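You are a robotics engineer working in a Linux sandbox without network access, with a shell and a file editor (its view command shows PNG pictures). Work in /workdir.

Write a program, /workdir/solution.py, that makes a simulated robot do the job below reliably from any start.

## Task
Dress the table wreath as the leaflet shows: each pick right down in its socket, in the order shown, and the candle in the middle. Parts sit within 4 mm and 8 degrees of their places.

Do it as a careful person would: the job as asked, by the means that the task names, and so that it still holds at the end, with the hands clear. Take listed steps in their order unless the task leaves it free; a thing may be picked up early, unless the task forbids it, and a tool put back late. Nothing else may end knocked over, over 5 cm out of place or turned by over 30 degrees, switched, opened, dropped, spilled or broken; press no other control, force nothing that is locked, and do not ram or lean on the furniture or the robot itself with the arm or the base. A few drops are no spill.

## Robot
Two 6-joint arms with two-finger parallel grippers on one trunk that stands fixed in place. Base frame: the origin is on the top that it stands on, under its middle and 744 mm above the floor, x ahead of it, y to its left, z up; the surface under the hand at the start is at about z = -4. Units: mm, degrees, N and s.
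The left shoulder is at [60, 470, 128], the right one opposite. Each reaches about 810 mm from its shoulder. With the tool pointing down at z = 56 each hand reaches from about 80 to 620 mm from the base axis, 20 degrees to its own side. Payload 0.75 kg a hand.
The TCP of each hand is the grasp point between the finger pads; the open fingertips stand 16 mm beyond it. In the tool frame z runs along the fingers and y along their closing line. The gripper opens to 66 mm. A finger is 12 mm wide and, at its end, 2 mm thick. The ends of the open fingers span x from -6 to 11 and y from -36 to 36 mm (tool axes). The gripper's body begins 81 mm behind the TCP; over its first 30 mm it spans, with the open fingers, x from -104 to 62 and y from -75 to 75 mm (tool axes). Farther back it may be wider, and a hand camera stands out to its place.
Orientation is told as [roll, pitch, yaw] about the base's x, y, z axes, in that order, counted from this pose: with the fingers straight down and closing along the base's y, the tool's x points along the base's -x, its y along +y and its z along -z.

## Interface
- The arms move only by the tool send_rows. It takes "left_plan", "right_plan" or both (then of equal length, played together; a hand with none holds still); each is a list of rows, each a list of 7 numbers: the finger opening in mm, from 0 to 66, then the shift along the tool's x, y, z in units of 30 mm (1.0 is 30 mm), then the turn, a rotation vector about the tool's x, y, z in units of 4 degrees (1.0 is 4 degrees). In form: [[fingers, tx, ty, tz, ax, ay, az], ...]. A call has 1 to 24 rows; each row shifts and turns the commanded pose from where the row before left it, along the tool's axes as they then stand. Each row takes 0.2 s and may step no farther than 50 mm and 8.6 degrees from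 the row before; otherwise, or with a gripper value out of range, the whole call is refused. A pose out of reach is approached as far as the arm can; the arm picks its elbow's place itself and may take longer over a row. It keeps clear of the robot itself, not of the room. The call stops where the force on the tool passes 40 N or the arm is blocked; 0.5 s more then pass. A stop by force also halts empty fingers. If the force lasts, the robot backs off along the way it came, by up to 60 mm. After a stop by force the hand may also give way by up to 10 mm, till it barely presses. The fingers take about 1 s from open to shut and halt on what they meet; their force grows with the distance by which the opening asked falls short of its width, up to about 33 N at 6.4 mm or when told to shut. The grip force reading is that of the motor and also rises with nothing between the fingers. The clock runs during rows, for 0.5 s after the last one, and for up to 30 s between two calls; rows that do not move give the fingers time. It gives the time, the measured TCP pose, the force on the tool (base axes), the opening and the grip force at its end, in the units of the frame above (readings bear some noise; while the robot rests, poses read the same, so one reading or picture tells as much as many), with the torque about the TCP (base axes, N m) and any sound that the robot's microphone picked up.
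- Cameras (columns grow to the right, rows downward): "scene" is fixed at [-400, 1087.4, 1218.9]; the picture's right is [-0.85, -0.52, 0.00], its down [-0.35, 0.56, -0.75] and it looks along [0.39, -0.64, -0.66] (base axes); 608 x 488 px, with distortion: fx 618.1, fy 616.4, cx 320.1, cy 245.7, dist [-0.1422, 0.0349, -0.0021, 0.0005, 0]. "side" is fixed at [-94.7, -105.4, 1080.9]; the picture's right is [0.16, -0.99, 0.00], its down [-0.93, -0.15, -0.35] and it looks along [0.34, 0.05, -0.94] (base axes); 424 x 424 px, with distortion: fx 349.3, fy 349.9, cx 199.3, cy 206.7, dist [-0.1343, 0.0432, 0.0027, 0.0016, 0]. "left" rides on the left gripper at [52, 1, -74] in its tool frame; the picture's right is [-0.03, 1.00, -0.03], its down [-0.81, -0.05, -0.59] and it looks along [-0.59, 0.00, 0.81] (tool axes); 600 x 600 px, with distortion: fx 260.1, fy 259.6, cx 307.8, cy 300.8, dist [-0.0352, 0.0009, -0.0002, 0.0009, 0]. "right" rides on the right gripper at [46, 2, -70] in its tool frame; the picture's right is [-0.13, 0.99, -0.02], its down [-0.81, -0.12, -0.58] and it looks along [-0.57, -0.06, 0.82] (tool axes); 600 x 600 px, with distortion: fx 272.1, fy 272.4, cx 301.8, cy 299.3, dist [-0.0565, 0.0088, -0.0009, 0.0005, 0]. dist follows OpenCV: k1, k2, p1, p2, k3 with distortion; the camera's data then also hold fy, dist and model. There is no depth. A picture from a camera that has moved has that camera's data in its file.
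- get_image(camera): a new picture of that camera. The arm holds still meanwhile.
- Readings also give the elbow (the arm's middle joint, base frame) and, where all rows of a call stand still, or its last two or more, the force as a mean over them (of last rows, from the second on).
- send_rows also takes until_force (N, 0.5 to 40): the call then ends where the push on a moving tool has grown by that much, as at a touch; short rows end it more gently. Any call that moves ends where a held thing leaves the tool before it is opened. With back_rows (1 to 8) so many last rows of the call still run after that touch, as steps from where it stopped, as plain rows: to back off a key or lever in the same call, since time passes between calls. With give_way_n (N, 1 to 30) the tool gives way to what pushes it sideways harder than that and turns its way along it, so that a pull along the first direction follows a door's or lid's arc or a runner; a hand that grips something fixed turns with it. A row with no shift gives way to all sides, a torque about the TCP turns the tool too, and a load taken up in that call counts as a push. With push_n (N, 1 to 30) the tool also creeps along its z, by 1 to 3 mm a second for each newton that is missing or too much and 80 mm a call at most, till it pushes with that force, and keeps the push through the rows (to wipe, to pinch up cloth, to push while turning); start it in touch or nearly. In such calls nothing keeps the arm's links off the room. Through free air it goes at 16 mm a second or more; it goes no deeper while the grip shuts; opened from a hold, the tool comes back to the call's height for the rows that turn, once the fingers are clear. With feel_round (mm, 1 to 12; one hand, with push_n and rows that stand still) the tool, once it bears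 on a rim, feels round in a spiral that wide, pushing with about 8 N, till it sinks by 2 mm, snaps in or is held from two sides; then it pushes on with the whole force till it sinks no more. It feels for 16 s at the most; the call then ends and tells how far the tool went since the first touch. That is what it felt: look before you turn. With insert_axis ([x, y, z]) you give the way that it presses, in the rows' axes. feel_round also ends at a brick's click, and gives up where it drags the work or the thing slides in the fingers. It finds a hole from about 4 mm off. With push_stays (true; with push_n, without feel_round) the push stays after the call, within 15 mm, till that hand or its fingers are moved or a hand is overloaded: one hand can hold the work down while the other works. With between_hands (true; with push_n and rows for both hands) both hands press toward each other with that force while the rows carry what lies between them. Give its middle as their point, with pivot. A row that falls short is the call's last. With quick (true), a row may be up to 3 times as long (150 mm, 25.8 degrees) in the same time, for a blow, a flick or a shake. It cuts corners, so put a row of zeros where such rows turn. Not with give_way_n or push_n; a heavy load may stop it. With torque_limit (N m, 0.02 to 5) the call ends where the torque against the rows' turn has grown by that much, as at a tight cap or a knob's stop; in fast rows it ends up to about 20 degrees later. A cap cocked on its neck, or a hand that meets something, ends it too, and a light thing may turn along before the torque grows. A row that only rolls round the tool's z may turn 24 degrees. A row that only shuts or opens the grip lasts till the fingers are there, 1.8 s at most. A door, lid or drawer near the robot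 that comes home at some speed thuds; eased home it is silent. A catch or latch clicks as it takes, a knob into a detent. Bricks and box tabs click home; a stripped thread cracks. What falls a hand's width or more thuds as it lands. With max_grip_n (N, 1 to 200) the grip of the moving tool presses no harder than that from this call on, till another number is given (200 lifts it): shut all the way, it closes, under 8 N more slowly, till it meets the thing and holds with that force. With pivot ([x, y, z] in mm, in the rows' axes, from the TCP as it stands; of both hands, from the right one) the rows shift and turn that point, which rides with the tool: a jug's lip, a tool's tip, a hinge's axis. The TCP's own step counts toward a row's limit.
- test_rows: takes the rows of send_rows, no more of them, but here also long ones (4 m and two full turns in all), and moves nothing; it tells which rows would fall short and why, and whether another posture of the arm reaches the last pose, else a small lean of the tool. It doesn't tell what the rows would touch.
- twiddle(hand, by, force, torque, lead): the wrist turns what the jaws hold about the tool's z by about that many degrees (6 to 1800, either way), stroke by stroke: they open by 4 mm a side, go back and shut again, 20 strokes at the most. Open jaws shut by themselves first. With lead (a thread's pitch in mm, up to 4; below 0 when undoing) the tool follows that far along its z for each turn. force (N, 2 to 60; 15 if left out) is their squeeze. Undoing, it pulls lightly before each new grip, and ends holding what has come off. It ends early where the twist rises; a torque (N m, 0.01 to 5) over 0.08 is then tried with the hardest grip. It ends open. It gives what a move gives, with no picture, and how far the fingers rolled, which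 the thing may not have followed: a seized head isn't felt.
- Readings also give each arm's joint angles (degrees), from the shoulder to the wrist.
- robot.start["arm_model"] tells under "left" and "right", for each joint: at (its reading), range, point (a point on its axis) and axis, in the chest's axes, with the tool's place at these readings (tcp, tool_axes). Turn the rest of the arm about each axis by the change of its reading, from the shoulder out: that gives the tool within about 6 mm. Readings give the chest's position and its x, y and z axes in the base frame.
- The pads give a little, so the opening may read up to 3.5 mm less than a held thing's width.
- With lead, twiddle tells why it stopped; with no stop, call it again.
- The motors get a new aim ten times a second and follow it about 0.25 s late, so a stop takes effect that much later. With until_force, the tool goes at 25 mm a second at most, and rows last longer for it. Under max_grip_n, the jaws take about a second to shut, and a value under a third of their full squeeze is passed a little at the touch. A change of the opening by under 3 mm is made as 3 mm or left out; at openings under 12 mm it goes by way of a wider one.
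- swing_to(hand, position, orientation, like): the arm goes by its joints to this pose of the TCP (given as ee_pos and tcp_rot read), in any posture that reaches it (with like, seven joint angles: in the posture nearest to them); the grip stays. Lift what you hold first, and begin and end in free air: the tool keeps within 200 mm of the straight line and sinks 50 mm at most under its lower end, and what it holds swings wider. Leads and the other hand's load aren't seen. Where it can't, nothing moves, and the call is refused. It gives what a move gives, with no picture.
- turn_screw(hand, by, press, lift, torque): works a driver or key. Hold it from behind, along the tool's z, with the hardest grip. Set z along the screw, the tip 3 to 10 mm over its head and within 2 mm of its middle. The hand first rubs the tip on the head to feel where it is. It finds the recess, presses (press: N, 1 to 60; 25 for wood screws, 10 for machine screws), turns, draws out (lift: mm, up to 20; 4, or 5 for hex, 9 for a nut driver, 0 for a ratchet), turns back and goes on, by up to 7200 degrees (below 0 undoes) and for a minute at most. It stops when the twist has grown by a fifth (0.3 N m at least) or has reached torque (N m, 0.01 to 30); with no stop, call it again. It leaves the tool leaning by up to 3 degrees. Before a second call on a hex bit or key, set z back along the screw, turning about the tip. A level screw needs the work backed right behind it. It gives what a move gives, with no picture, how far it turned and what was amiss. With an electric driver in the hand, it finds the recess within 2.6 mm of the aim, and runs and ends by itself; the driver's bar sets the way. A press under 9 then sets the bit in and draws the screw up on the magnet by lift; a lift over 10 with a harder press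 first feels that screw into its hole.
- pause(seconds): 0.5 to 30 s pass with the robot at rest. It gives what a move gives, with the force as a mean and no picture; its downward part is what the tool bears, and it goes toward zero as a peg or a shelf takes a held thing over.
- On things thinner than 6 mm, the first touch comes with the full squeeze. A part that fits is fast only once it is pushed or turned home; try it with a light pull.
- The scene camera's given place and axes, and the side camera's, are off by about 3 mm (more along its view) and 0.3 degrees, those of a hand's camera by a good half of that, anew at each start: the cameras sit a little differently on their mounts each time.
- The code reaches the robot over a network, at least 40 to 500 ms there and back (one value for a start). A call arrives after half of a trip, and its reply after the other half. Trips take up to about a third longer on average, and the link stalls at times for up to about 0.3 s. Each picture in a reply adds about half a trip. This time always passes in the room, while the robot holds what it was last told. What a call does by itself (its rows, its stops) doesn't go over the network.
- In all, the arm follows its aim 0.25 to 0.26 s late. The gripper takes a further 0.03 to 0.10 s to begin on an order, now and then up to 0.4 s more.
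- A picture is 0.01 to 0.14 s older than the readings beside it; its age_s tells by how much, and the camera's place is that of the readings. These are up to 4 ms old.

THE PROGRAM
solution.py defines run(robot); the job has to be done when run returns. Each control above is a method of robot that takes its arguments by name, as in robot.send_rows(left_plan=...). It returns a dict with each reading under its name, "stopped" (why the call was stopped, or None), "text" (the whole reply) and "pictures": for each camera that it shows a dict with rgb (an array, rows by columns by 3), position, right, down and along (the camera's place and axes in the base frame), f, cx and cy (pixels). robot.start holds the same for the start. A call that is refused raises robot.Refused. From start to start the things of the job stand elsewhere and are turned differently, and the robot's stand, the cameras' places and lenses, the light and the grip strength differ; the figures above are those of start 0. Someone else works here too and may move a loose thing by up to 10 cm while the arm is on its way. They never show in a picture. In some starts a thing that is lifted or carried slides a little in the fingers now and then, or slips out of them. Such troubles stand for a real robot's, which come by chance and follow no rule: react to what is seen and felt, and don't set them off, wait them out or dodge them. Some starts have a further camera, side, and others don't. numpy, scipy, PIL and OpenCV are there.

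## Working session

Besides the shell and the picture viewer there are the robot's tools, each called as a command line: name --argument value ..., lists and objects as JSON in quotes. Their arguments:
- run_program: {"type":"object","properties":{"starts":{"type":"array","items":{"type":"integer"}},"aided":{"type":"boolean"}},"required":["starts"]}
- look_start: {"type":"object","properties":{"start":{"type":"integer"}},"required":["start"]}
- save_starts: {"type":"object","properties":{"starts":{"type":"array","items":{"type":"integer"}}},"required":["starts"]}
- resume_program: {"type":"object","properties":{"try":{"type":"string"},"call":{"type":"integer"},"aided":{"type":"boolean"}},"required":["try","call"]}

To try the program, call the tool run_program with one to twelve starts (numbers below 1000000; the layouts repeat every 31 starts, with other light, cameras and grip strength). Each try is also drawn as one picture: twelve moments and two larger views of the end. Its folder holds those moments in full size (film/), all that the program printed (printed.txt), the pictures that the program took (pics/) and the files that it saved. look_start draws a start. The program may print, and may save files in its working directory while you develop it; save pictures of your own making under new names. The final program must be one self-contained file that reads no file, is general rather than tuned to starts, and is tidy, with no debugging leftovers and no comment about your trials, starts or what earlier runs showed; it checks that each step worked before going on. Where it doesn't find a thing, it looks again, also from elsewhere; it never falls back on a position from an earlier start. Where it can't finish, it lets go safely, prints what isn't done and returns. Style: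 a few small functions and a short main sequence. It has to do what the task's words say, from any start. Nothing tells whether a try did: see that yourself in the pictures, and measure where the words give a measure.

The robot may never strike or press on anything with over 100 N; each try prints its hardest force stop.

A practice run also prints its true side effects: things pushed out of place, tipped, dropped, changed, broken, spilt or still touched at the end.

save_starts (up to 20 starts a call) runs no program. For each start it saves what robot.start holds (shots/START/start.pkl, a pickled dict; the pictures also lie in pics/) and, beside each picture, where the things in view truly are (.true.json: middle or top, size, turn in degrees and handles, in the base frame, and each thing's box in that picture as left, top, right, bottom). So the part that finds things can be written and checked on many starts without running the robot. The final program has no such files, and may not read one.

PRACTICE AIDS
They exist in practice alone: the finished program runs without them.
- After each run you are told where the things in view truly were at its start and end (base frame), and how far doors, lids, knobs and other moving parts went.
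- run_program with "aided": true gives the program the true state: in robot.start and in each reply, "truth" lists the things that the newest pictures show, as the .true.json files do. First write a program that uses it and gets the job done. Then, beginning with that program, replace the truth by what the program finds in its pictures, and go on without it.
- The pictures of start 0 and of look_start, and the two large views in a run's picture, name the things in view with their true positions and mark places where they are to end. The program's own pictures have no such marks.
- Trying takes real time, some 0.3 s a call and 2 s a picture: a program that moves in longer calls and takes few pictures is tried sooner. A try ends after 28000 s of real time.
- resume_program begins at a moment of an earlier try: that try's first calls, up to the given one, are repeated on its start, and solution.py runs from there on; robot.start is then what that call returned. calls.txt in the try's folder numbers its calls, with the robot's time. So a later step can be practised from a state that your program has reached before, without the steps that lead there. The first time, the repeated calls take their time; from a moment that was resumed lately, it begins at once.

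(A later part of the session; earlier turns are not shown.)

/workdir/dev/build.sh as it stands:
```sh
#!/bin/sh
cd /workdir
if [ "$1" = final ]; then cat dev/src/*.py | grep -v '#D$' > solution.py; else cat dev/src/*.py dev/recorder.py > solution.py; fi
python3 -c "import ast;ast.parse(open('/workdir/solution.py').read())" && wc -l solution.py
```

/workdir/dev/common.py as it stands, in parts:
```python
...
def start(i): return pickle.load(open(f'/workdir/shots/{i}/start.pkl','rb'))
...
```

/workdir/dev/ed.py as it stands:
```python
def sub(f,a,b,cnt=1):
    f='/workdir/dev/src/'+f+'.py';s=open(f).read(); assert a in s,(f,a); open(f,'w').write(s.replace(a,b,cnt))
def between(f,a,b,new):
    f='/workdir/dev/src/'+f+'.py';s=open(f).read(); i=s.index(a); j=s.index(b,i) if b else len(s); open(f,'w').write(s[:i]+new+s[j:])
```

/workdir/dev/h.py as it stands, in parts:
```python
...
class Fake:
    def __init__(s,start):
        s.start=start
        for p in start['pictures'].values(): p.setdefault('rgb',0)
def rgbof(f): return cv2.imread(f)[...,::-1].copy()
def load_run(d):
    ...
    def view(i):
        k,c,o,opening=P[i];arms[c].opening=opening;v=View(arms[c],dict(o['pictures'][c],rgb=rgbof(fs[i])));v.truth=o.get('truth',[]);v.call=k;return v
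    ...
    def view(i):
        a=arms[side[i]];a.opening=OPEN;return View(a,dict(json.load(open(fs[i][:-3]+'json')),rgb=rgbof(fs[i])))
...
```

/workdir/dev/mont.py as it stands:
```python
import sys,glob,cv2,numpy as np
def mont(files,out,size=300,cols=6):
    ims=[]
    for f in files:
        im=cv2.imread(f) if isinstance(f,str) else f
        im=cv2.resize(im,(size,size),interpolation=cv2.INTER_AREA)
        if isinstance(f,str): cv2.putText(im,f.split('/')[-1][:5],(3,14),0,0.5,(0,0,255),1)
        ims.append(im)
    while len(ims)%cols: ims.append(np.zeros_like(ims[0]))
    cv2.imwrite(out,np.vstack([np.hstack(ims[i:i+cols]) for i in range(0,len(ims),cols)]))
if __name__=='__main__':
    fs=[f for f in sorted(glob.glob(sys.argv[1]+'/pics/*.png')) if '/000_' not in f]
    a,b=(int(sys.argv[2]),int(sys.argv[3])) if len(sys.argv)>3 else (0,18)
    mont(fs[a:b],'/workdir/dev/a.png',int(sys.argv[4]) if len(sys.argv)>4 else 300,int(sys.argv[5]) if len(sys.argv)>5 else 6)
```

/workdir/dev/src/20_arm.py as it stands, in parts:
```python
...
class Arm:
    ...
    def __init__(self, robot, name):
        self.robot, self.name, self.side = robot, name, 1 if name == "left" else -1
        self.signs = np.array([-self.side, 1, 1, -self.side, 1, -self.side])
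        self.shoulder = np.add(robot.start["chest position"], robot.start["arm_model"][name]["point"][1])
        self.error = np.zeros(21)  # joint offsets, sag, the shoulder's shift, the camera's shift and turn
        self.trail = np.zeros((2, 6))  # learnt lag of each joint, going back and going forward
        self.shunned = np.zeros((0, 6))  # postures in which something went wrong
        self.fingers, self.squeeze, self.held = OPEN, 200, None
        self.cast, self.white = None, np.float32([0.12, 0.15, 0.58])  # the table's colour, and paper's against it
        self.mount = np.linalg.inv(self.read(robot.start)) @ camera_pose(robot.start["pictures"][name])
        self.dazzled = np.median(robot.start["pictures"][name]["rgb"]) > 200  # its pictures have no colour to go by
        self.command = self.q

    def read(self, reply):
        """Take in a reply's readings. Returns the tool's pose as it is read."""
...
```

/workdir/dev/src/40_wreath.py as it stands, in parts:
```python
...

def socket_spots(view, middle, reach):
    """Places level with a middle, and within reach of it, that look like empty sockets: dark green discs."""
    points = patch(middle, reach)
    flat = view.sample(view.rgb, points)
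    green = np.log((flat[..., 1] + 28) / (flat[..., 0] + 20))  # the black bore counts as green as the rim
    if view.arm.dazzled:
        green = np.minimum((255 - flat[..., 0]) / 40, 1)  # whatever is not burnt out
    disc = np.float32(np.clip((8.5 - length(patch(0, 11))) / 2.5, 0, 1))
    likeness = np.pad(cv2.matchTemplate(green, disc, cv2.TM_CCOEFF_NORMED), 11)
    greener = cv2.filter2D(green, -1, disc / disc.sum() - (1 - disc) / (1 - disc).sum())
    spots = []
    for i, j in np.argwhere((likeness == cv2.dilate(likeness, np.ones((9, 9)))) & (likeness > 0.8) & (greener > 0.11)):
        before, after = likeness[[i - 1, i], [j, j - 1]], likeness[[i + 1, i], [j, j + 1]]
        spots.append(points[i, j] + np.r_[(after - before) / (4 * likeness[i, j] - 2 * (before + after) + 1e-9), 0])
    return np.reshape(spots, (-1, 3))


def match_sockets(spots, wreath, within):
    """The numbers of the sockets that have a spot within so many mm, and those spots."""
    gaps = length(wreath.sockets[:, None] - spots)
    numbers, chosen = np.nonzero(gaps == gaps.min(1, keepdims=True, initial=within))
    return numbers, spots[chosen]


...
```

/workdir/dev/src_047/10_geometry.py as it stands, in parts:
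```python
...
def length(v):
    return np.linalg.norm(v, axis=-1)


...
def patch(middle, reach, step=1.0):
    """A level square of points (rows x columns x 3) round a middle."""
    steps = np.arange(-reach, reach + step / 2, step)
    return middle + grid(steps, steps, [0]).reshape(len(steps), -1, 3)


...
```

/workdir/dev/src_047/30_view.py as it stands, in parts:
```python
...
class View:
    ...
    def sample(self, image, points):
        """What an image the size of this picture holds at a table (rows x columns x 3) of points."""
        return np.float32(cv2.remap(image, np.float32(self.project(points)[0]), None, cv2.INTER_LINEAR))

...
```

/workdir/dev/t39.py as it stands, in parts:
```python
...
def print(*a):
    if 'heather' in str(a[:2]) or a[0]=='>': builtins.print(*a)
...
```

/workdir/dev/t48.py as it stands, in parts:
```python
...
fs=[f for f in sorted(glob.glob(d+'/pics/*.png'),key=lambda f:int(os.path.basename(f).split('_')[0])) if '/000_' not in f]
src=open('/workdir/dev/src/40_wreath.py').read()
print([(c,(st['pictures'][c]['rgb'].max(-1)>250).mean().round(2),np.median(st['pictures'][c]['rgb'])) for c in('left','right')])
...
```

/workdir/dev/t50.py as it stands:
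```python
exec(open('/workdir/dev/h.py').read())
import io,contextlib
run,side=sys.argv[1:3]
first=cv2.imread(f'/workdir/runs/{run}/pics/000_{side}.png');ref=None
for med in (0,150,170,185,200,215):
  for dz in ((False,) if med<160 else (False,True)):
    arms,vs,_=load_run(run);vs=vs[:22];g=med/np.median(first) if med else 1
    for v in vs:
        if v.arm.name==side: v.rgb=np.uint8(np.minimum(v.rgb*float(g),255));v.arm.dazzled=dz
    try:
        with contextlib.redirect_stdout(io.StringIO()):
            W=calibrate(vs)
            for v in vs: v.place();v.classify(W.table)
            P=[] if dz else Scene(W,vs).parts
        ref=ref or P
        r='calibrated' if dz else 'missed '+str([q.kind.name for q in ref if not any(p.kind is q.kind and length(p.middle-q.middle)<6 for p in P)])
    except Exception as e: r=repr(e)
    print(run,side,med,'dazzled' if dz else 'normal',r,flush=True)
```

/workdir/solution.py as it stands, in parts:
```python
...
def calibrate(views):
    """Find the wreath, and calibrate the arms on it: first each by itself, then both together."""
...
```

```bash
cd /workdir && sed -n 850,1267p solution.py
```

```text
# ---------------------------------------------------------------- planning

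Move = namedtuple("Move", "cost arm part grip opening place rests")
SPINS, FINE_SPINS = np.arange(0, 360, 15), np.arange(0, 360, 5)
EASY, NEVER = 50, 1e6  # costs


def hand_balls(opening):
    """Balls (x, y, z, radius) that fill the hand; the large ones include a margin."""
    balls = [(50, 0, -80, 20), (35, 0, -102, 22), (-10, 0, -118, 34), (-92, 0, -117, 37), (-62, 0, -117, 34),
             (0, 0, -160, 42), (0, 0, -205, 46)] + [(x, y, -89, 19) for x in (-19, 1) for y in range(-66, 67, 22)]
    for z in (15, 10, 3, -6, -17, -30, -46, -64):
        thick, low, high = (np.interp(z, FINGER[:, 0], column) for column in FINGER.T[1:])
        balls += [(x, side * (opening + thick) / 2, z, 0.58 * thick) for side in (1, -1)
                  for x in np.linspace(low + thick / 2, high - thick / 2, 3 if z > 0 else 2)]
    return np.array(balls, float)


def along_tool(tool, by):
    return shifted(tool, by * tool[..., :3, 2])


class Room:
    """The room that the scene, but for one part, leaves to a hand that is opened so far."""

    def __init__(self, scene, opening=OPEN, but=None):
        self.tree, self.table, self.balls = scene.obstacles(but), scene.table, hand_balls(opening)

    def gaps(self, arm, q):
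        """The room round each ball of the hand and forearm, for many postures."""
        elbow, wrist, tool = arm.true_links(q)
        centres = np.concatenate([carry(tool, self.balls[:, :3]), np.linspace(elbow, wrist, 6, axis=-2)], -2)
        nearest = self.tree.query(centres, eps=0.03, distance_upper_bound=75)[0]
        return np.minimum(nearest, centres[..., 2] - self.table) - np.r_[self.balls[:, 3], [44] * 6]

    def cost(self, arm, stages):
        """How cramped it is for the arm to take each of many tool poses through some stages; NEVER if it can't."""
        tools = np.reshape(stages, (len(stages), -1, 4, 4))
        postures = arm.joints(tools)
        spare, swing = slack(postures).min(0), np.ptp(postures, axis=0).max(-1)
        cost = np.where((spare > 1) & (swing < 45), 4 * np.exp(-abs(spare) / 7) + swing / 20, NEVER)
        cost += 20 * np.exp(-length(postures[..., None, :] - arm.shunned).min(0) / 20).sum(-1)
        for q in postures:
            if (fine := cost < NEVER).any():
                gaps = self.gaps(arm, q[fine])
                cost[fine] += np.where(gaps.min(-1) > 0.5, 1.5 * np.exp(-abs(gaps) / 3).sum(-1), NEVER)
                cost[fine] += 40 * np.exp(-berth(q[fine]) / 4)
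        return cost.reshape(np.shape(stages)[1:-2])

    def taking_cost(self, arm, tools):
        """The cost of coming to tool poses along the fingers and leaving them upward, or the other way round."""
        return self.cost(arm, [along_tool(tools, -back) for back in (0, 15, 35, 60)]
                         + [shifted(tools, up * UP) for up in (20, 50)])


def hold_point(part):
    return (62 if part.kind is CANDLE else part.kind.middle) * part.scale * UP


def placing_grips(part):
    """Tool poses in a part's frame (styles x spins) that let the camera see its foot, and what each costs."""
    lean, back = grid([27, 33, 39, 46, 54, 62], [1, 6]).T[..., None]
    return along_tool(leaning(hold_point(part), SPINS, lean), -back[..., None]), abs(lean - 34) / 8 + back / 3


def any_grips(part):
    """Tool poses in a part's frame that come at it at random, a batch for each lean, and what each costs."""
    heading, lean, spin, back = RANDOM.uniform(0, [360, 5, 360, 8], (300, 12, 4)).T
    lean += np.arange(0, 60, 5)[:, None]
    grips = pose(part.frame[:3, :3].T @ turn("ZYZ", heading, 180 - lean, spin), hold_point(part))
    skew = abs(90 - angle_between(grips[..., :3, 1], UP))
    peg_in_way = (skew > (8 if part.kind is CANDLE else 50)) | (grips[..., 2, :3] @ [-0.55, 0, 0.83] > 0.92)
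    return along_tool(grips, -back[..., None]), skew ** 2 / 100 + back / 2 + NEVER * peg_in_way


def leaving_poses(frames, grip, spins=SPINS):
    """Tool poses (frames x spins) that hold a part, with a grip, in each of its frames."""
    return frames[..., None, :, :] @ pose(turn("z", spins), [0, 0, 0]) @ grip


def release_frames(scene, places):
    return pose(np.eye(3), scene.wreath.seats[places] + np.where(np.equal(places, CUP), 3, 8)[..., None] * UP)


def resting_frames(scene, part, count):
    """Ways to lay a part down on bare table, well away from everything."""
    spots = scene.bare[(abs(scene.bare[:, :2] - [290, 0]) < [190, 450]).all(-1)]
    room = np.minimum(scene.obstacles(but=part).query(spots + 20 * UP)[0], 90)
    spots = spots[RANDOM.choice(len(spots), count, p=room ** 8 / (room ** 8).sum())]
    tilts = part.kind.lying * RANDOM.choice([0.7, 0.85, 1, 1, 1, 1.15, 1.3], count)
    axes = turn("ZY", RANDOM.uniform(0, 360, count), tilts)[..., 2]
    parts = [part.about(spot, axis) for spot, axis in zip(spots, axes)]
    return np.array([shifted(laid.frame, (scene.table + 1 - laid.cloud()[:, 2].min()) * UP) for laid in parts])


def toppling(part, frames):
    """The cost of letting a part go in frames, other than those in which it stands or lies by itself."""
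    tilt = angle_between(frames[..., :3, 2], UP)
    return np.minimum(tilt, abs(tilt - part.kind.lying)) / 2


def options(arms, scene, part, frames, grips, opening):
    """For each of the frames to leave a part in, the cheapest move that does so."""
    best = [Move(NEVER, None, part, None, opening, None, frame[None]) for frame in frames]
    room, (styles, fuss) = Room(scene, opening, but=part), grips(part)
    for arm in arms:
        if arm.dazzled and grips is placing_grips:
            continue  # it can only fetch parts for the other arm
        for style, costs in zip(styles, room.taking_cost(arm, part.frame @ styles) + fuss + (OPEN - opening) / 4):
            if costs.min() < max(move.cost for move in best):
                grip = style[costs.argmin()]
                for k, cost in enumerate(costs.min() + room.taking_cost(arm, leaving_poses(frames, grip)).min(-1)):
                    if cost < best[k].cost:
                        best[k] = best[k]._replace(cost=cost, arm=arm, grip=grip)
    return best


def price(move):
    return move.cost


def detours(arms, scene, part, goals):
    """Some moves that lay a part down so that a fresh grip takes it to one of its goals."""
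    rests, moves = resting_frames(scene, part, 40), []
    for move in sorted((move for opening in part.openings()
                        for move in options(arms, scene, part, rests, any_grips, opening)), key=price):
        if move.cost < NEVER and len(moves) < 10:
            onward = min(map(price, options(arms, scene, part.at(move.rests[0]), goals, placing_grips, OPEN)))
            if onward < EASY / 2:
                moves.append(move._replace(cost=EASY + move.cost + onward + toppling(part, move.rests[0])))
    return moves


def plan(arms, scene, kind):
    """The next move for a kind of part: to its place, or else to where it can be gripped afresh."""
    parts, places = scene.loose(kind), scene.empty(kind)
    if not parts:
        raise Trouble(f"no loose {kind.name} is seen")
    goals = release_frames(scene, places)
    table = [[min(pair, key=price) for pair in zip(*(options(arms, scene, part, goals, placing_grips, opening)
                                                     for opening in part.openings()))] for part in parts]
    costs = [list(map(price, row)) for row in table]
    moves = [table[i][j]._replace(place=places[j]) for i, j in zip(*linear_sum_assignment(costs))]
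    for tries, part in enumerate(parts * 4):
        if min(map(price, moves)) > EASY * (1 + tries):
            moves += detours(arms, scene, part, goals)
    if min(map(price, moves)) >= NEVER:
        raise Trouble(f"there is no way to take a {kind.name} to its place")
    return min(moves, key=price)


def travel(arm, goal, scene):
    """Swing the arm to a posture, by a way that keeps it and what it holds clear of everything."""
    room = Room(scene, arm.opening)
    if arm.held:
        room.balls = np.vstack([room.balls, np.insert(arm.held.cloud(6), 3, 4, axis=1)])
    wanted = min(room.gaps(arm, np.array([arm.q, goal])).min() - 2, 20)
    routes = []
    for attempt in range(120):
        raised = [arm.q, goal] - np.array([0, 8, 1, 0, 0, 0]) * min(attempt, 3)
        stops = raised + RANDOM.normal(size=(2, 6)) * np.clip(attempt - 3, 0, 40) / 2
        stops[:, 2] = np.minimum(stops[:, 2], 130)  # folded farther, the hand comes near the shoulder
        stops = [arm.q, *np.clip(stops, *JOINT_RANGE), goal] if attempt else [arm.q, goal]
        path = np.vstack([np.linspace(a, b, 2 + int(abs(b - a).max() / 2)) for a, b in zip(stops, stops[1:])])
        far = np.minimum(abs(path - arm.q).max(-1), abs(path - goal).max(-1))
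        outreach = length(links(path)[1][:, :2]) - 20  # rows can't take the wrist over the shoulder
        gaps = np.minimum(room.gaps(arm, path).min(-1), outreach)
        routes.append(((gaps - np.minimum(wanted + far, 25)).min(), stops[1:]))
        if routes[-1][0] > 0:
            break
    spare, stops = max(routes, key=lambda route: route[0])
    if spare < -12:
        raise Trouble("the way is not clear")
    arm.sweep(*stops)


# ---------------------------------------------------------------- handling

def look(arm, scene):
    return arm.look().classify(scene.table)


def side_look(arm, scene, part, direction):
    """A close picture of a part from well aside of a direction."""
    heading, lean, back = grid(SPINS, [0, 15, 30], [90, 130, 180]).T
    tools = along_tool(leaning(part.middle, heading, lean), -back[:, None])
    apart = angle_between((tools @ arm.eye())[:, :3, 3] - part.middle, direction)
    cost = Room(scene).cost(arm, [tools, shifted(tools, -20 * UP)])
    travel(arm, arm.joints(tools[np.argmin(cost + abs(apart - 50) / 5 + back / 40)]), scene)
    arm.grip(OPEN)
    return look(arm, scene)


def approach(scene, move):
    """Look closely at a part from two sides, ending just short of it. Returns the part as it is then seen."""
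    arm, part, before = move.arm, move.part, along_tool(move.part.frame @ move.grip, -60)
    fallen = part.kind is CANDLE and part.axis[2] < 0.5
    aside = side_look(arm, scene, part, part.axis if fallen else (before @ arm.eye())[:3, 3] - part.middle)
    arm.grip(move.opening)
    travel(arm, arm.joints(before), scene)
    if arm.dazzled:
        return part
    part, plain = recognise(part, [aside, look(arm, scene)], scene)
    if plain < 0.4:
        raise Trouble(f"the {part.kind.name} is not where it was")
    return wick_up(part, aside) if fallen else part


def regrip(arm, scene, part, move):
    """The best tool pose for taking a part as it is now seen, near the one that was planned."""
    planned = move.part.frame @ move.grip
    tools = leaving_poses(part.frame, move.grip, FINE_SPINS)
    change = np.degrees(Rotation.from_matrix(tools[:, :3, :3] @ planned[:3, :3].T).magnitude())
    cost = Room(scene, move.opening, but=part).taking_cost(arm, tools) + change / 10
    return tools[cost.argmin()] if cost.min() < EASY + 2 * move.cost and change[cost.argmin()] < 35 else None


def take(scene, move):
    """Grip a part and lift it. Returns False if, seen closely, it lies so that the plan won't do."""
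    arm, part = move.arm, approach(scene, move)
    scene.parts[scene.parts.index(move.part)] = part
    tool = regrip(arm, scene, part, move)
    if tool is None or scene.place_of(part) is not None:
        return False
    arm.run_in(tool, TCP, np.outer([-40, -22, -8, -2], tool[:3, 2]))
    seen = fit(part, [look(arm, scene)], scene, trust=(2, 3))[0]
    arm.step(TCP, tool[:3, 3] + seen.middle - part.middle)
    pegged = part.kind is not CANDLE and part.axis[2] > 0.9
    arm.grip(0, 6 if pegged else part.kind.squeeze)  # held lightly, a leaning peg doesn't jam in its hole
    if arm.opening < EMPTY:
        raise Trouble(f"the {part.kind.name} was missed")
    scene.parts.remove(part)
    held = seen.at(np.linalg.inv(arm.tool()) @ seen.frame)
    arm.held = held.about(held.middle * [1, 0, 1], held.axis)
    arm.glide(50 * UP)
    arm.squeeze = part.kind.squeeze
    return True


def refine(view, scene, starts):
    """The best fit of the held part from these starts, in the tool frame, and how plain it is."""
    part, plain = max((fit(start, [view], scene, (4, 3, 2, 1.5, 1.2, 1.2), (1.5, 6)) for start in starts),
                      key=lambda result: (result[1] - 0.25).sum())
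    return part.at(np.linalg.inv(view.tool) @ part.frame), plain.mean()


def measure(view, scene, held):
    """How a part now sits in the hand, where it may have swung or slid down, and how plain that is."""
    results = []
    for slide in (0, 9, 18):
        part = held.at(view.tool @ shifted(held.frame, -slide * held.axis))
        rough = fit(part, [view], scene, (8, 6, 4, 3), (3, 2))[0]
        axis, = likely_axes(rough, [view], unit(rough.axis + RANDOM.uniform(-0.44, 0.44, (1500, 3))), 1)
        results.append(refine(view, scene, [part, rough.about(rough.middle, axis)]))
    return max(results, key=lambda result: result[1] + 0.12 * (result is results[0]))


def has_slid(view, scene, doubt):
    """Whether the held part has shifted in the hand, or is seen less plainly there than doubt allows."""
    held = view.arm.held
    now, plain = refine(view, scene, [held.at(view.tool @ held.frame)])
    return plain < doubt or length(now.middle - held.middle) > 2 or length(now.foot - held.foot) > 6


def inspect(arm, scene, toward):
    """Hold the part with bare table behind its foot, on the way to a posture, and measure it."""
    q = np.clip((arm.q + toward) / 2 + RANDOM.normal(size=(6000, 6)) * [25, 20, 25, 25, 25, 50], *JOINT_RANGE)
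    tools = arm.tool(q)
    eye, foot = (tools @ arm.eye())[:, :3, 3], (tools @ arm.held.frame)[:, :3, 3]
    ray = unit(foot - eye)
    behind = foot + ray * (scene.table - foot[:, 2:]) / np.minimum(ray[:, 2:], -0.01)
    good = (cKDTree(scene.bare).query(behind)[0] < CELL) & (abs(foot[:, 2] - scene.table - 110) < 60) & (slack(q) > 3)
    good &= (foot[:, 0] > 110) & (ray[:, 2] < -0.6) & ((tools @ arm.held.frame)[:, 2, 2] > 0.5)
    if not good.any():
        raise Trouble("there is no bare table to hold the part over")
    q, room = q[good], Room(scene)
    sight = room.tree.query(np.linspace(foot[good], behind[good], 10))[0].min(0)
    score = np.minimum(sight, 55) + 3 * np.minimum(room.gaps(arm, q).min(-1), 25)
    score -= length(q - toward) / 8 + length(q - arm.q) / 10 + room.cost(arm, [tools[good]])
    travel(arm, q[score.argmax()], scene)
    held, plain = measure(look(arm, scene), scene, arm.held)
    if plain < 0.25:
        raise Trouble(f"the {held.kind.name} is not seen in the hand")
    arm.held = held


def leaving_pose(arm, scene, frames):
    """The best tool pose for leaving the held part in one of these frames."""
    tools = leaving_poses(frames, np.linalg.inv(arm.held.frame), FINE_SPINS).reshape(-1, 4, 4)
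    cost = Room(scene, np.mean(arm.held.openings())).taking_cost(arm, tools)
    cost += toppling(arm.held, tools @ arm.held.frame)
    if cost.min() >= NEVER:
        raise Trouble(f"the {arm.held.kind.name} sits badly in the hand")
    return tools[cost.argmin()]


def lower(arm, point, goal, depths):
    """Take a point on the hand down past a goal by these steps, until it is held up. Returns the depth reached."""
    for depth in depths:
        off = arm.step(point, goal - depth * UP, free=False)
        if off[2] > 2.5:
            arm.step(point, goal - depth * UP + off, free=False)  # stop pressing
            break
    return depth - off[2]


def insert(arm, scene, place):
    """Put the foot of the held part into its socket or the cup. Where it lands on the rim, look and aim again."""
    low = 1.2  # how much lower than it looks the rim is taken to be; each touch corrects it
    for attempt, doubt in enumerate(np.linspace(0.3, 0.1, 8)):
        inspect(arm, scene, arm.joints(leaving_pose(arm, scene, release_frames(scene, [place]))))
        goal = release_frames(scene, [place])
        tool, depth = leaving_pose(arm, scene, goal), scene.wreath.mouths[place, 2] - goal[0, 2, 3]
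        travel(arm, arm.joints(shifted(tool, (depth + 36) * UP)), scene)
        arm.run_in(tool, arm.held.foot, np.outer(depth + np.array([28, 22, 17]), UP))
        view = look(arm, scene)
        scene.wreath = follow(scene.wreath, view, 15)
        if has_slid(view, scene, doubt):
            continue
        mouth = scene.wreath.mouths[place]
        mouth = mouth + (mouth - view.eye) * low / (view.eye - mouth)[2] + 0.15 * attempt * level(137.0 * attempt)
        for height in (13, 9.5, 6.5, 4.5, 3.5, 2.5):
            if length(arm.step(arm.held.foot, mouth + height * UP)[:2]) < 0.5 and height < 5:
                break
        reached = lower(arm, arm.held.foot, mouth, np.linspace(0, depth, 8))
        if reached > 8 and not has_slid(look(arm, scene), scene, 0.7 * doubt):  # pegs show poorly against straw
            return
        if reached < 5:
            low = np.clip(low + reached - 0.5, -4, 4)
        arm.glide((reached + 30) * UP)
    raise Trouble(f"the {arm.held.kind.name} does not go in")


def let_go(arm, scene, part):
    """Open the hand, draw it back and note where the part has come to rest. Returns it, and how plain that is."""
    arm.grip(np.mean(part.openings()))
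    arm.glide(-55 * arm.tool()[:3, 2])
    seen, plain = fit(part, [look(arm, scene)], scene, trust=(2, 6))
    scene.parts.append(seen)
    return seen, plain.mean()


def lay_down(arm, scene, frames):
    """Leave the held part on the table, in one of these frames."""
    tool = leaving_pose(arm, scene, frames)
    travel(arm, arm.joints(shifted(tool, 45 * UP)), scene)
    arm.run_in(tool, TCP, np.outer([25, 12, 6], UP))
    lower(arm, TCP, tool[:3, 3], [-3, 0])
    let_go(arm, scene, arm.held.at(tool @ arm.held.frame))


def put_in(arm, scene, place):
    """Leave the held part in a socket or the cup, and check that it sits there."""
    insert(arm, scene, place)
    part, plain = let_go(arm, scene, arm.held.at(pose(np.eye(3), scene.wreath.seats[place])))
    if plain < 0.3 or scene.place_of(part) != place:
        raise Trouble(f"the {part.kind.name} is not right down in its place")


# ---------------------------------------------------------------- the job

def park(arm, scene):
    if abs(arm.q - REST).max() > 5:
        travel(arm, REST, scene)


def withdraw(arm, scene):
    """Lay down what the hand still holds, open it and bring it clear."""
    if arm.held and arm.opening > EMPTY:
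        with suppress(Trouble):
            arm.glide(25 * UP)
        lay_down(arm, scene, resting_frames(scene, arm.held, 40))
    elif arm.held or arm.tool()[2, 3] < scene.table + 120:
        arm.grip(arm.fingers or min(arm.opening + 12, OPEN))
        with suppress(Trouble):
            arm.glide(-30 * arm.tool()[:3, 2])
    park(arm, scene)


def dress(arms, scene):
    """Put the parts in their places, in the leaflet's order."""
    for _ in range(30):
        if not scene.missing():
            break
        move = plan(arms, scene, scene.missing()[0])
        for arm in arms:
            if arm is not move.arm:
                park(arm, scene)
        if not take(scene, move):
            continue
        if move.place is None:
            lay_down(move.arm, scene, move.rests)
        else:
            put_in(move.arm, scene, move.place)


def run(robot):
    """Look and work in rounds, until a fresh look finds nothing missing. The last rounds only clear the hands."""
    arms, scene = [Arm(robot, name) for name in ("left", "right")], None
    undone = "the table could not be looked over"
    for rounds_left in range(24, 0, -1):
        try:
            for arm in arms:
                if scene:
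                    withdraw(arm, scene)
                else:
                    arm.sweep(REST)
            scene = survey(arms, scene)
            undone = ", ".join(f"{len(scene.empty(kind))} x {kind.name}" for kind in scene.missing())
            if not undone or rounds_left < 4:
                break
            dress(arms, scene)
        except Trouble as trouble:
            print(f"Trouble: {trouble}.")
            for arm in arms:
                arm.shunned = np.vstack([arm.shunned, arm.q])
    print(f"Not done: {undone}." if undone else "Done: the wreath is dressed.")
```

```bash
cd /workdir && python3 - <<'E'
s=open('dev/h.py').read()
s=s.replace("    def __init__(s,start): s.start=start\n","    def __init__(s,start):\n        s.start=start\n        for p in start['pictures'].values(): p.setdefault('rgb',0)\n")
open('dev/h.py','w').write(s)
E
(OMP_NUM_THREADS=1 timeout 560 python3 dev/t50.py 046_start409 right > dev/o1.txt 2>&1 &
OMP_NUM_THREADS=1 timeout 560 python3 dev/t50.py 046_start412 left > dev/o2.txt 2>&1 ; wait); cat dev/o1.txt dev/o2.txt
```

```text
046_start409 right 0 normal missed []
046_start409 right 150 normal missed []
046_start409 right 170 normal missed ['candle']
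046_start409 right 170 dazzled calibrated
046_start409 right 185 normal missed ['pumpkin', 'candle']
046_start409 right 185 dazzled calibrated
046_start409 right 200 normal missed ['pumpkin', 'candle', 'gourd']
046_start409 right 200 dazzled calibrated
046_start409 right 215 normal missed ['pumpkin', 'candle', 'gourd']
046_start409 right 215 dazzled calibrated
046_start412 left 0 normal missed []
046_start412 left 150 normal missed []
046_start412 left 170 normal Trouble('the wreath is not seen')
046_start412 left 170 dazzled calibrated
046_start412 left 185 normal Trouble('the wreath is not seen')
046_start412 left 185 dazzled calibrated
046_start412 left 200 normal Trouble('the wreath is not seen')
046_start412 left 200 dazzled calibrated
046_start412 left 215 normal Trouble('the wreath is not seen')
046_start412 left 215 dazzled calibrated
```

```bash
cd /workdir && sed -e 's/for med in (0,150,170,185,200,215):/for med in (0,155,162):/' -e 's/if med<160 else/if med<100 else/' dev/t50.py > dev/t51.py
(OMP_NUM_THREADS=1 timeout 560 python3 dev/t51.py 046_start409 right > dev/o1.txt 2>&1 &
OMP_NUM_THREADS=1 timeout 560 python3 dev/t51.py 046_start412 left > dev/o2.txt 2>&1 ; wait); cat dev/o1.txt dev/o2.txt; cat dev/ed.py; cat dev/verify.py
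```

```text
046_start409 right 0 normal missed []
046_start409 right 155 normal missed ['candle']
046_start409 right 155 dazzled Trouble('the wreath is not seen')
046_start409 right 162 normal missed ['candle']
046_start409 right 162 dazzled Trouble('the wreath is not seen')
046_start412 left 0 normal missed []
046_start412 left 155 normal missed ['pumpkin']
046_start412 left 155 dazzled Trouble('the wreath is not seen')
046_start412 left 162 normal missed ['pumpkin', 'pumpkin']
046_start412 left 162 dazzled Trouble('the wreath is not seen')
def sub(f,a,b,cnt=1):
    f='/workdir/dev/src/'+f+'.py';s=open(f).read(); assert a in s,(f,a); open(f,'w').write(s.replace(a,b,cnt))
def between(f,a,b,new):
    f='/workdir/dev/src/'+f+'.py';s=open(f).read(); i=s.index(a); j=s.index(b,i) if b else len(s); open(f,'w').write(s[:i]+new+s[j:])
import sys,numpy as np
for line in sys.stdin.read().strip().split('\n'):
    s,w,*rest=[p.split() for p in line.split(';')];wx,wy,yaw=map(float,w)
    P=[np.array(r,float).reshape(-1,3) for r in rest];z=[p[:,0]-wx+1j*(p[:,1]-wy) for p in P]
    R=np.abs(np.concatenate(z[:4])).mean();ok=True;off=0
    for k in range(4):
        n=np.round((np.angle(z[k],deg=True)-yaw)/30)%12;ok&=sorted(n)==[k,k+4,k+8]
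        off=max(off,abs(z[k]-R*np.exp(1j*np.radians(yaw+30*n))).max())
    print(s[0],'pattern',ok,'worst pick %.1f mm'%off,'candle %.1f mm'%abs(z[4][0]),'height spread',max(np.ptp(p[:,2]) for p in P))
```

```bash
cd /workdir && cp -r dev/src dev/src_048 && python3 - <<'E'
exec(open('dev/ed.py').read())
between('40_wreath','def socket_spots','def match_sockets','''def discs(image, points):
    """Where an image, with a value for each of a square of points, has bright discs the size of a socket."""
    disc = np.float32(np.clip((8.5 - length(patch(0, 11))) / 2.5, 0, 1))
    likeness = np.pad(cv2.matchTemplate(image, disc, cv2.TM_CCOEFF_NORMED), 11)
    rise = cv2.filter2D(image, -1, disc / disc.sum() - (1 - disc) / (1 - disc).sum())
    spots = []
    for i, j in np.argwhere((likeness == cv2.dilate(likeness, np.ones((9, 9)))) & (likeness > 0.8) & (rise > 0.11)):
        before, after = likeness[[i - 1, i], [j, j - 1]], likeness[[i + 1, i], [j, j + 1]]
        spots.append(points[i, j] + np.r_[(after - before) / (4 * likeness[i, j] - 2 * (before + after) + 1e-9), 0])
    return np.reshape(spots, (-1, 3))


def socket_spots(view, middle, reach):
    """Places level with a middle, and within reach of it, that look like empty sockets: dark green discs."""
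    points = patch(middle, reach)
    red, green, _ = np.moveaxis(view.sample(view.rgb, points), -1, 0)
    images = [np.log((green + 28) / (red + 20))]  # the black bore counts as green as the rim
    if view.arm.dazzled:
        images.append(np.minimum((255 - red) / 40, 1))  # whatever is not burnt out
    return max((discs(image, points) for image in images), key=len)


''')
sub('20_arm','["rgb"]) > 200','["rgb"]) > 152')
E
ls runs | tail -12
sed -e 's/for med in (0,150,170,185,200,215):/for med in (153,162,170,185,215):/' -e 's/((False,) if med<160 else (False,True))/(True,)/' dev/t50.py > dev/t51.py
(OMP_NUM_THREADS=1 timeout 560 python3 dev/t51.py 046_start409 right > dev/o1.txt 2>&1 &
OMP_NUM_THREADS=1 timeout 560 python3 dev/t51.py 046_start412 left > dev/o2.txt 2>&1 ; wait); cat dev/o1.txt dev/o2.txt
```

```text
046_start410
046_start412
046_start414
047_start415
047_start416
047_start417
047_start418
047_start419
047_start420
047_start421
047_start423
053_start419
046_start409 right 153 dazzled calibrated
046_start409 right 162 dazzled calibrated
046_start409 right 170 dazzled calibrated
046_start409 right 185 dazzled calibrated
046_start409 right 215 dazzled calibrated
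046_start412 left 153 dazzled calibrated
046_start412 left 162 dazzled calibrated
046_start412 left 170 dazzled calibrated
046_start412 left 185 dazzled calibrated
046_start412 left 215 dazzled calibrated
```

```bash
cd /workdir && cat > dev/t52.py <<'E'
import sys
src=open('/workdir/dev/h.py').read().replace('dev/src/','dev/'+sys.argv[1]+'/')
exec(src)
import io,contextlib
for run,n,dz in (('053_start419',27,'left'),('046_start409',22,'')):
    arms,vs,_=load_run(run);vs=vs[:n]
    for a in arms: a.dazzled=a.name==dz
    with contextlib.redirect_stdout(io.StringIO()): W=calibrate(vs)
    print(run,W.values,arms[0].error,[v.arm.name[0] for v in vs].count('l'))
E
(OMP_NUM_THREADS=1 python3 dev/t52.py src > dev/o1.txt 2>&1 & OMP_NUM_THREADS=1 python3 dev/t52.py src_048 > dev/o2.txt 2>&1; wait); cat dev/o1.txt dev/o2.txt; sh dev/build.sh final; python3 -m pyflakes solution.py 2>&1 | head; awk 'length>120' solution.py; grep -n -B2 '^# -----' solution.py | head -50
```

```text
053_start419 [355.79   4.23  42.72  89.23 102.79] [-0.66  0.39 -0.44  2.08  0.6  -3.16  0.   -0.01 -0.16  0.2   0.04  0.   -0.24 -0.45 -0.13 -1.5   1.81  0.01  0.05  0.11  0.09] 11
046_start409 [248.06 -80.88  47.3   74.39 115.13] [-1.29  0.18 -0.46  2.82 -0.54 -0.73  0.   -0.03  0.27  0.02  0.11  0.   -0.79 -0.19 -0.49  1.52  0.7   0.54 -0.07  0.17  0.08] 11
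053_start419 [355.79   4.23  42.72  89.23 102.79] [-0.66  0.39 -0.44  2.08  0.6  -3.16  0.   -0.01 -0.16  0.2   0.04  0.   -0.24 -0.45 -0.13 -1.5   1.81  0.01  0.05  0.11  0.09] 11
046_start409 [248.06 -80.88  47.3   74.39 115.13] [-1.29  0.18 -0.46  2.82 -0.54 -0.73  0.   -0.03  0.27  0.02  0.11  0.   -0.79 -0.19 -0.49  1.52  0.7   0.54 -0.07  0.17  0.08] 11
1272 solution.py
python3.13: No module named pyflakes
23-
24-
25:# ---------------------------------------------------------------- geometry
--
94-    """Points on a body that is round about z, from pairs of height and radius."""
95-    return np.concatenate([z * UP + r * level(np.arange(count) * 360 / count) for z, r in profile])
96:# ---------------------------------------------------------------- arms
--
283-
284-
285:# ---------------------------------------------------------------- pictures
--
383-
384-
385:# ---------------------------------------------------------------- the wreath, and calibration on its sockets
--
533-
534-
535:# ---------------------------------------------------------------- the parts
--
695-
696-
697:# ---------------------------------------------------------------- the scene
--
854-
855-
856:# ---------------------------------------------------------------- planning
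--
1030-
1031-
1032:# ---------------------------------------------------------------- handling
--
1213-
1214-
1215:# ---------------------------------------------------------------- the job
```

```bash
cd /workdir && tail -8 dev/src/10_geometry.py | cat -A | cut -c1-110; head -3 dev/src/20_arm.py; printf '\n\n' >> dev/src/10_geometry.py; sh dev/build.sh final; sed -n 90,102p solution.py; grep -n 'print\|open(\|pickle\|truth' solution.py; cp solution.py dev/final_054.py
```

```text
def pointing(axis):$
    """Rotation matrices whose z runs along these axes, and whose y is level."""$
    return turn("ZY", bearing(axis), angle_between(axis, UP))$
$
$
def lathe(profile, count=24):$
    """Points on a body that is round about z, from pairs of height and radius."""$
    return np.concatenate([z * UP + r * level(np.arange(count) * 360 / count) for z, r in profile])$
# ---------------------------------------------------------------- arms

UPPER_ARM, FOREARM, HAND, ELBOW_BEND = 305.85, 300.0, 199.7, 11.23
1274 solution.py
    return turn("ZY", bearing(axis), angle_between(axis, UP))


def lathe(profile, count=24):
    """Points on a body that is round about z, from pairs of height and radius."""
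    return np.concatenate([z * UP + r * level(np.arange(count) * 360 / count) for z, r in profile])


# ---------------------------------------------------------------- arms

UPPER_ARM, FOREARM, HAND, ELBOW_BEND = 305.85, 300.0, 199.7, 11.23
JOINT_RANGE = np.array([[-130, -70, 24, -120, 14, -166], [130, 66, 170, 120, 121, 166]])
REST = np.array([0.0, -35, 110, 0, 95, 0])
1271:            print(f"Trouble: {trouble}.")
1274:    print(f"Not done: {undone}." if undone else "Done: the wreath is dressed.")
```

run_program --starts '[424,425,426,427,428,429]'

```text
start 424: the program ran to its end; ended at 1083 s after 769 calls; force stops 0; side effects: none; picture: runs/054_start424/film.png
truly, at the start (base frame, mm): straw wreath middle [332.0, -11.0, 19.0], turned -99.0 degrees; pumpkin pick middle [192.0, -298.0, 28.0], turned -2.0 degrees; pine cone pick middle [297.0, -326.0, 38.0], turned -173.0 degrees; gourd pick middle [348.0, 195.0, 33.0], turned 178.0 degrees; heather pick middle [457.0, -229.0, 46.0], turned 30.0 degrees; pumpkin pick middle [271.0, 196.0, 32.0], turned 162.0 degrees; pine cone pick middle [454.0, -310.0, 40.0], turned -146.0 degrees; gourd pick middle [293.0, 355.0, 29.0], turned 35.0 degrees; heather pick middle [424.0, 196.0, 46.0], turned -171.0 degrees; pumpkin pick middle [349.0, 276.0, 32.0], turned -172.0 degrees; pine cone pick middle [517.0, 259.0, 11.0], turned -9.0 degrees; gourd pick middle [378.0, -310.0, 33.0], turned 125.0 degrees; heather pick middle [380.0, -231.0, 46.0], turned -10.0 degrees; pillar candle middle [104.0, -341.0, 35.0], turned 146.0 degrees; pick holder middle [378.0, -269.0, 8.0], turned -90.0 degrees; pick holder middle [348.0, 236.0, 8.0], turned -91.0 degrees
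truly, at the end (base frame, mm): straw wreath middle [332.0, -11.0, 19.0], turned -99.0 degrees; pumpkin pick middle [314.0, -121.0, 48.0], turned 38.0 degrees; pine cone pick middle [371.0, -115.0, 57.0], turned 111.0 degrees; gourd pick middle [349.0, 99.0, 50.0], turned 171.0 degrees; heather pick middle [443.0, -27.0, 63.0], turned 130.0 degrees; pumpkin pick middle [436.0, 29.0, 48.0], turned 75.0 degrees; pine cone pick middle [221.0, 6.0, 57.0], turned -159.0 degrees; gourd pick middle [226.0, -51.0, 50.0], turned 103.0 degrees; heather pick middle [293.0, 93.0, 63.0], turned -76.0 degrees; pumpkin pick middle [245.0, 59.0, 48.0], turned 157.0 degrees; pine cone pick middle [402.0, 77.0, 57.0], turned 56.0 degrees; gourd pick middle [419.0, -81.0, 50.0], turned 128.0 degrees; heather pick middle [262.0, -100.0, 63.0], turned 15.0 degrees; pillar candle middle [332.0, -11.0, 55.0], turned -27.0 degrees; pick holder middle [378.0, -269.0, 8.0], turned -90.0 degrees; pick holder middle [348.0, 236.0, 8.0], turned -91.0 degrees
Done: the wreath is dressed.

start 425: the program ran to its end; ended at 1101 s after 773 calls; force stops 0; side effects: none; picture: runs/054_start425/film.png
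truly, at the start (base frame, mm): straw wreath middle [346.0, 4.0, 21.0], turned -71.0 degrees; pumpkin pick middle [44.0, 227.0, 29.0], turned 145.0 degrees; pine cone pick middle [231.0, -379.0, 12.0], turned 33.0 degrees; gourd pick middle [447.0, 262.0, 35.0], turned 67.0 degrees; heather pick middle [433.0, -249.0, 49.0], turned 39.0 degrees; pumpkin pick middle [359.0, -338.0, 33.0], turned -155.0 degrees; pine cone pick middle [272.0, 239.0, 42.0], turned -92.0 degrees; gourd pick middle [277.0, -258.0, 35.0], turned -36.0 degrees; heather pick middle [416.0, 183.0, 49.0], turned 175.0 degrees; pumpkin pick middle [374.0, 289.0, 33.0], turned 102.0 degrees; pine cone pick middle [345.0, 212.0, 42.0], turned -65.0 degrees; gourd pick middle [437.0, -334.0, 35.0], turned -108.0 degrees; heather pick middle [357.0, -253.0, 49.0], turned -7.0 degrees; pillar candle middle [409.0, -439.0, 37.0], turned 136.0 degrees; pick holder middle [357.0, -297.0, 9.0], turned -87.0 degrees; pick holder middle [360.0, 251.0, 9.0], turned -110.0 degrees
truly, at the end (base frame, mm): straw wreath middle [346.0, 4.0, 21.0], turned -71.0 degrees; pumpkin pick middle [233.0, 25.0, 50.0], turned -152.0 degrees; pine cone pick middle [432.0, -71.0, 59.0], turned -178.0 degrees; gourd pick middle [308.0, 111.0, 52.0], turned 171.0 degrees; heather pick middle [261.0, 78.0, 65.0], turned 76.0 degrees; pumpkin pick middle [383.0, -104.0, 50.0], turned 136.0 degrees; pine cone pick middle [239.0, -34.0, 59.0], turned 135.0 degrees; gourd pick middle [458.0, -18.0, 52.0], turned 63.0 degrees; heather pick middle [455.0, 41.0, 65.0], turned -161.0 degrees; pumpkin pick middle [421.0, 90.0, 50.0], turned -179.0 degrees; pine cone pick middle [369.0, 116.0, 59.0], turned -84.0 degrees;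 gourd pick middle [271.0, -82.0, 52.0], turned -76.0 degrees; heather pick middle [326.0, -107.0, 65.0], turned -116.0 degrees; pillar candle middle [345.0, 4.0, 57.0], turned -136.0 degrees; pick holder middle [357.0, -297.0, 9.0], turned -87.0 degrees; pick holder middle [360.0, 251.0, 9.0], turned -110.0 degrees
Done: the wreath is dressed.

start 426: the program ran to its end; ended at 922 s after 746 calls; force stops 0; side effects: none; picture: runs/054_start426/film.png
truly, at the start (base frame, mm): straw wreath middle [353.0, -5.0, 18.0], turned -95.0 degrees; pumpkin pick middle [67.0, 286.0, 26.0], turned -173.0 degrees; pine cone pick middle [239.0, -313.0, 38.0], turned -48.0 degrees; gourd pick middle [520.0, 255.0, 31.0], turned -48.0 degrees; heather pick middle [413.0, -200.0, 6.0], turned -3.0 degrees; pumpkin pick middle [442.0, 186.0, 29.0], turned 12.0 degrees; pine cone pick middle [162.0, -243.0, 38.0], turned -116.0 degrees; gourd pick middle [449.0, 262.0, 31.0], turned 34.0 degrees; heather pick middle [512.0, 177.0, 43.0], turned -176.0 degrees; pumpkin pick middle [383.0, -333.0, 26.0], turned -53.0 degrees; pine cone pick middle [169.0, -319.0, 38.0], turned 32.0 degrees; gourd pick middle [151.0, 134.0, 27.0], turned -63.0 degrees; heather pick middle [235.0, -235.0, 43.0], turned -5.0 degrees; pillar candle middle [192.0, -389.0, 32.0], turned 133.0 degrees; pick holder middle [236.0, -275.0, 7.0], turned -85.0 degrees; pick holder middle [446.0, 224.0, 7.0], turned -96.0 degrees
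truly, at the end (base frame, mm): straw wreath middle [353.0, -5.0, 18.0], turned -95.0 degrees; pumpkin pick middle [447.0, 39.0, 45.0], turned -65.0 degrees; pine cone pick middle [412.0, 80.0, 53.0], turned -69.0 degrees; gourd pick middle [362.0, 98.0, 46.0], turned 58.0 degrees; heather pick middle [458.0, -15.0, 58.0], turned -157.0 degrees; pumpkin pick middle [268.0, 54.0, 45.0], turned -125.0 degrees; pine cone pick middle [250.0, 3.0, 53.0], turned -5.0 degrees; gourd pick middle [259.0, -49.0, 46.0], turned -48.0 degrees; heather pick middle [310.0, 89.0, 58.0], turned 167.0 degrees; pumpkin pick middle [344.0, -109.0, 45.0], turned -1.0 degrees; pine cone pick middle [398.0, -99.0, 53.0], turned -116.0 degrees; gourd pick middle [438.0, -65.0, 46.0], turned -81.0 degrees; heather pick middle [294.0, -90.0, 58.0], turned -28.0 degrees; pillar candle middle [353.0, -6.0, 51.0], turned -10.0 degrees; pick holder middle [236.0, -275.0, 7.0], turned -85.0 degrees; pick holder middle [445.0, 224.0, 7.0], turned -96.0 degrees
Done: the wreath is dressed.

start 427: the program ran to its end; ended at 1073 s after 815 calls; force stops 0; side effects: none; picture: runs/054_start427/film.png
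truly, at the start (base frame, mm): straw wreath middle [312.0, 113.0, 22.0], turned -64.0 degrees; pumpkin pick middle [52.0, 330.0, 30.0], turned -145.0 degrees; pine cone pick middle [147.0, -278.0, 13.0], turned 132.0 degrees; gourd pick middle [426.0, -207.0, 36.0], turned -170.0 degrees; heather pick middle [441.0, -93.0, 49.0], turned 65.0 degrees; pumpkin pick middle [490.0, -163.0, 34.0], turned -32.0 degrees; pine cone pick middle [292.0, 445.0, 43.0], turned 7.0 degrees; gourd pick middle [51.0, 174.0, 32.0], turned -22.0 degrees; heather pick middle [381.0, 373.0, 49.0], turned -161.0 degrees; pumpkin pick middle [304.0, 363.0, 34.0], turned 65.0 degrees; pine cone pick middle [368.0, 457.0, 43.0], turned -128.0 degrees; gourd pick middle [298.0, -345.0, 32.0], turned 135.0 degrees; heather pick middle [378.0, -136.0, 49.0], turned 25.0 degrees; pillar candle middle [231.0, -116.0, 37.0], turned 52.0 degrees; pick holder middle [298.0, 404.0, 10.0], turned -81.0 degrees; pick holder middle [402.0, -173.0, 10.0], turned -55.0 degrees
truly, at the end (base frame, mm): straw wreath middle [312.0, 113.0, 22.0], turned -64.0 degrees; pumpkin pick middle [376.0, 207.0, 51.0], turned 148.0 degrees; pine cone pick middle [210.0, 62.0, 59.0], turned -157.0 degrees; gourd pick middle [427.0, 105.0, 52.0], turned 138.0 degrees; heather pick middle [305.0, 0.0, 66.0], turned 64.0 degrees; pumpkin pick middle [362.0, 10.0, 51.0], turned -73.0 degrees; pine cone pick middle [407.0, 48.0, 59.0], turned -175.0 degrees; gourd pick middle [263.0, 215.0, 52.0], turned 178.0 degrees; heather pick middle [413.0, 163.0, 66.0], turned 58.0 degrees; pumpkin pick middle [199.0, 121.0, 51.0], turned -109.0 degrees; pine cone pick middle [320.0, 227.0, 59.0], turned -25.0 degrees;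 gourd pick middle [248.0, 18.0, 52.0], turned 137.0 degrees; heather pick middle [217.0, 177.0, 66.0], turned 118.0 degrees; pillar candle middle [312.0, 114.0, 58.0], turned 171.0 degrees; pick holder middle [298.0, 404.0, 10.0], turned -81.0 degrees; oak stave middle [321.0, -798.0, 41.0], turned -82.0 degrees
Done: the wreath is dressed.

start 428: the program ran to its end; ended at 1514 s after 1036 calls; force stops 0; side effects: none; picture: runs/054_start428/film.png
truly, at the start (base frame, mm): straw wreath middle [396.0, 28.0, 17.0], turned -86.0 degrees; pumpkin pick middle [157.0, 236.0, 25.0], turned -178.0 degrees; pine cone pick middle [178.0, -235.0, 9.0], turned -162.0 degrees; gourd pick middle [359.0, 240.0, 30.0], turned 154.0 degrees; heather pick middle [520.0, -236.0, 43.0], turned 45.0 degrees; pumpkin pick middle [440.0, -307.0, 29.0], turned -78.0 degrees; pine cone pick middle [352.0, 316.0, 37.0], turned -98.0 degrees; gourd pick middle [376.0, -223.0, 30.0], turned 81.0 degrees; heather pick middle [430.0, 244.0, 43.0], turned -165.0 degrees; pumpkin pick middle [512.0, -314.0, 29.0], turned -24.0 degrees; pine cone pick middle [502.0, 333.0, 9.0], turned -2.0 degrees; gourd pick middle [68.0, 326.0, 26.0], turned -29.0 degrees; heather pick middle [450.0, -229.0, 43.0], turned -16.0 degrees; pillar candle middle [463.0, -451.0, 32.0], turned -83.0 degrees; pick holder middle [355.0, 278.0, 6.0], turned -85.0 degrees; pick holder middle [444.0, -269.0, 6.0], turned -96.0 degrees
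truly, at the end (base frame, mm): straw wreath middle [396.0, 28.0, 17.0], turned -86.0 degrees; pumpkin pick middle [484.0, 87.0, 44.0], turned 79.0 degrees; pine cone pick middle [455.0, -60.0, 52.0], turned 80.0 degrees; gourd pick middle [388.0, 134.0, 46.0], turned 137.0 degrees; heather pick middle [350.0, -67.0, 58.0], turned 73.0 degrees; pumpkin pick middle [301.0, 74.0, 44.0], turned -157.0 degrees; pine cone pick middle [441.0, 122.0, 52.0], turned 5.0 degrees; gourd pick middle [491.0, -19.0, 46.0], turned 163.0 degrees; heather pick middle [502.0, 34.0, 58.0], turned -143.0 degrees; pumpkin pick middle [404.0, -78.0, 44.0], turned -107.0 degrees; pine cone pick middle [291.0, 21.0, 52.0], turned -35.0 degrees; gourd pick middle [308.0, -31.0, 46.0], turned -180.0 degrees; heather pick middle [337.0, 117.0, 58.0], turned 114.0 degrees; pillar candle middle [396.0, 29.0, 51.0], turned -2.0 degrees; pick holder middle [355.0, 278.0, 6.0], turned -85.0 degrees; pick holder middle [444.0, -269.0, 6.0], turned -96.0 degrees
Trouble: the gourd is not where it was.
Trouble: the heather sits badly in the hand.
Done: the wreath is dressed.

start 429: the program ran to its end; ended at 1207 s after 864 calls; force stops 0; side effects: none; picture: runs/054_start429/film.png
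truly, at the start (base frame, mm): straw wreath middle [328.0, -96.0, 23.0], turned -101.0 degrees; pumpkin pick middle [202.0, -394.0, 31.0], turned 176.0 degrees; pine cone pick middle [425.0, -446.0, 43.0], turned 96.0 degrees; gourd pick middle [354.0, -432.0, 36.0], turned 166.0 degrees; heather pick middle [439.0, -368.0, 49.0], turned 19.0 degrees; pumpkin pick middle [359.0, 132.0, 35.0], turned -154.0 degrees; pine cone pick middle [371.0, 207.0, 43.0], turned -99.0 degrees; gourd pick middle [411.0, 323.0, 32.0], turned -86.0 degrees; heather pick middle [518.0, 187.0, 11.0], turned -6.0 degrees; pumpkin pick middle [287.0, 143.0, 35.0], turned 27.0 degrees; pine cone pick middle [551.0, 268.0, 15.0], turned -79.0 degrees; gourd pick middle [283.0, -419.0, 36.0], turned -19.0 degrees; heather pick middle [370.0, -355.0, 49.0], turned -21.0 degrees; pillar candle middle [91.0, -273.0, 38.0], turned 16.0 degrees; pick holder middle [365.0, 169.0, 12.0], turned -100.0 degrees; pick holder middle [361.0, -394.0, 12.0], turned -101.0 degrees
truly, at the end (base frame, mm): straw wreath middle [328.0, -96.0, 23.0], turned -101.0 degrees; pumpkin pick middle [308.0, -200.0, 50.0], turned 84.0 degrees; pine cone pick middle [362.0, -196.0, 58.0], turned 0.0 degrees; gourd pick middle [228.0, -130.0, 52.0], turned -119.0 degrees; heather pick middle [431.0, -114.0, 64.0], turned -2.0 degrees; pumpkin pick middle [247.0, -27.0, 50.0], turned 80.0 degrees; pine cone pick middle [395.0, -16.0, 58.0], turned -156.0 degrees; gourd pick middle [347.0, 8.0, 52.0], turned 14.0 degrees; heather pick middle [259.0, -174.0, 64.0], turned 34.0 degrees; pumpkin pick middle [427.0, -61.0, 50.0], turned -43.0 degrees; pine cone pick middle [223.0, -76.0, 58.0], turned -18.0 degrees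; gourd pick middle [409.0, -165.0, 52.0], turned 0.0 degrees; heather pick middle [292.0, 5.0, 64.0], turned -11.0 degrees; pillar candle middle [327.0, -96.0, 57.0], turned -44.0 degrees; pick holder middle [361.0, -394.0, 12.0], turned -101.0 degrees; pick holder middle [365.0, 169.0, 12.0], turned -100.0 degrees
Trouble: the pumpkin is not where it was.
Done: the wreath is dressed.
```

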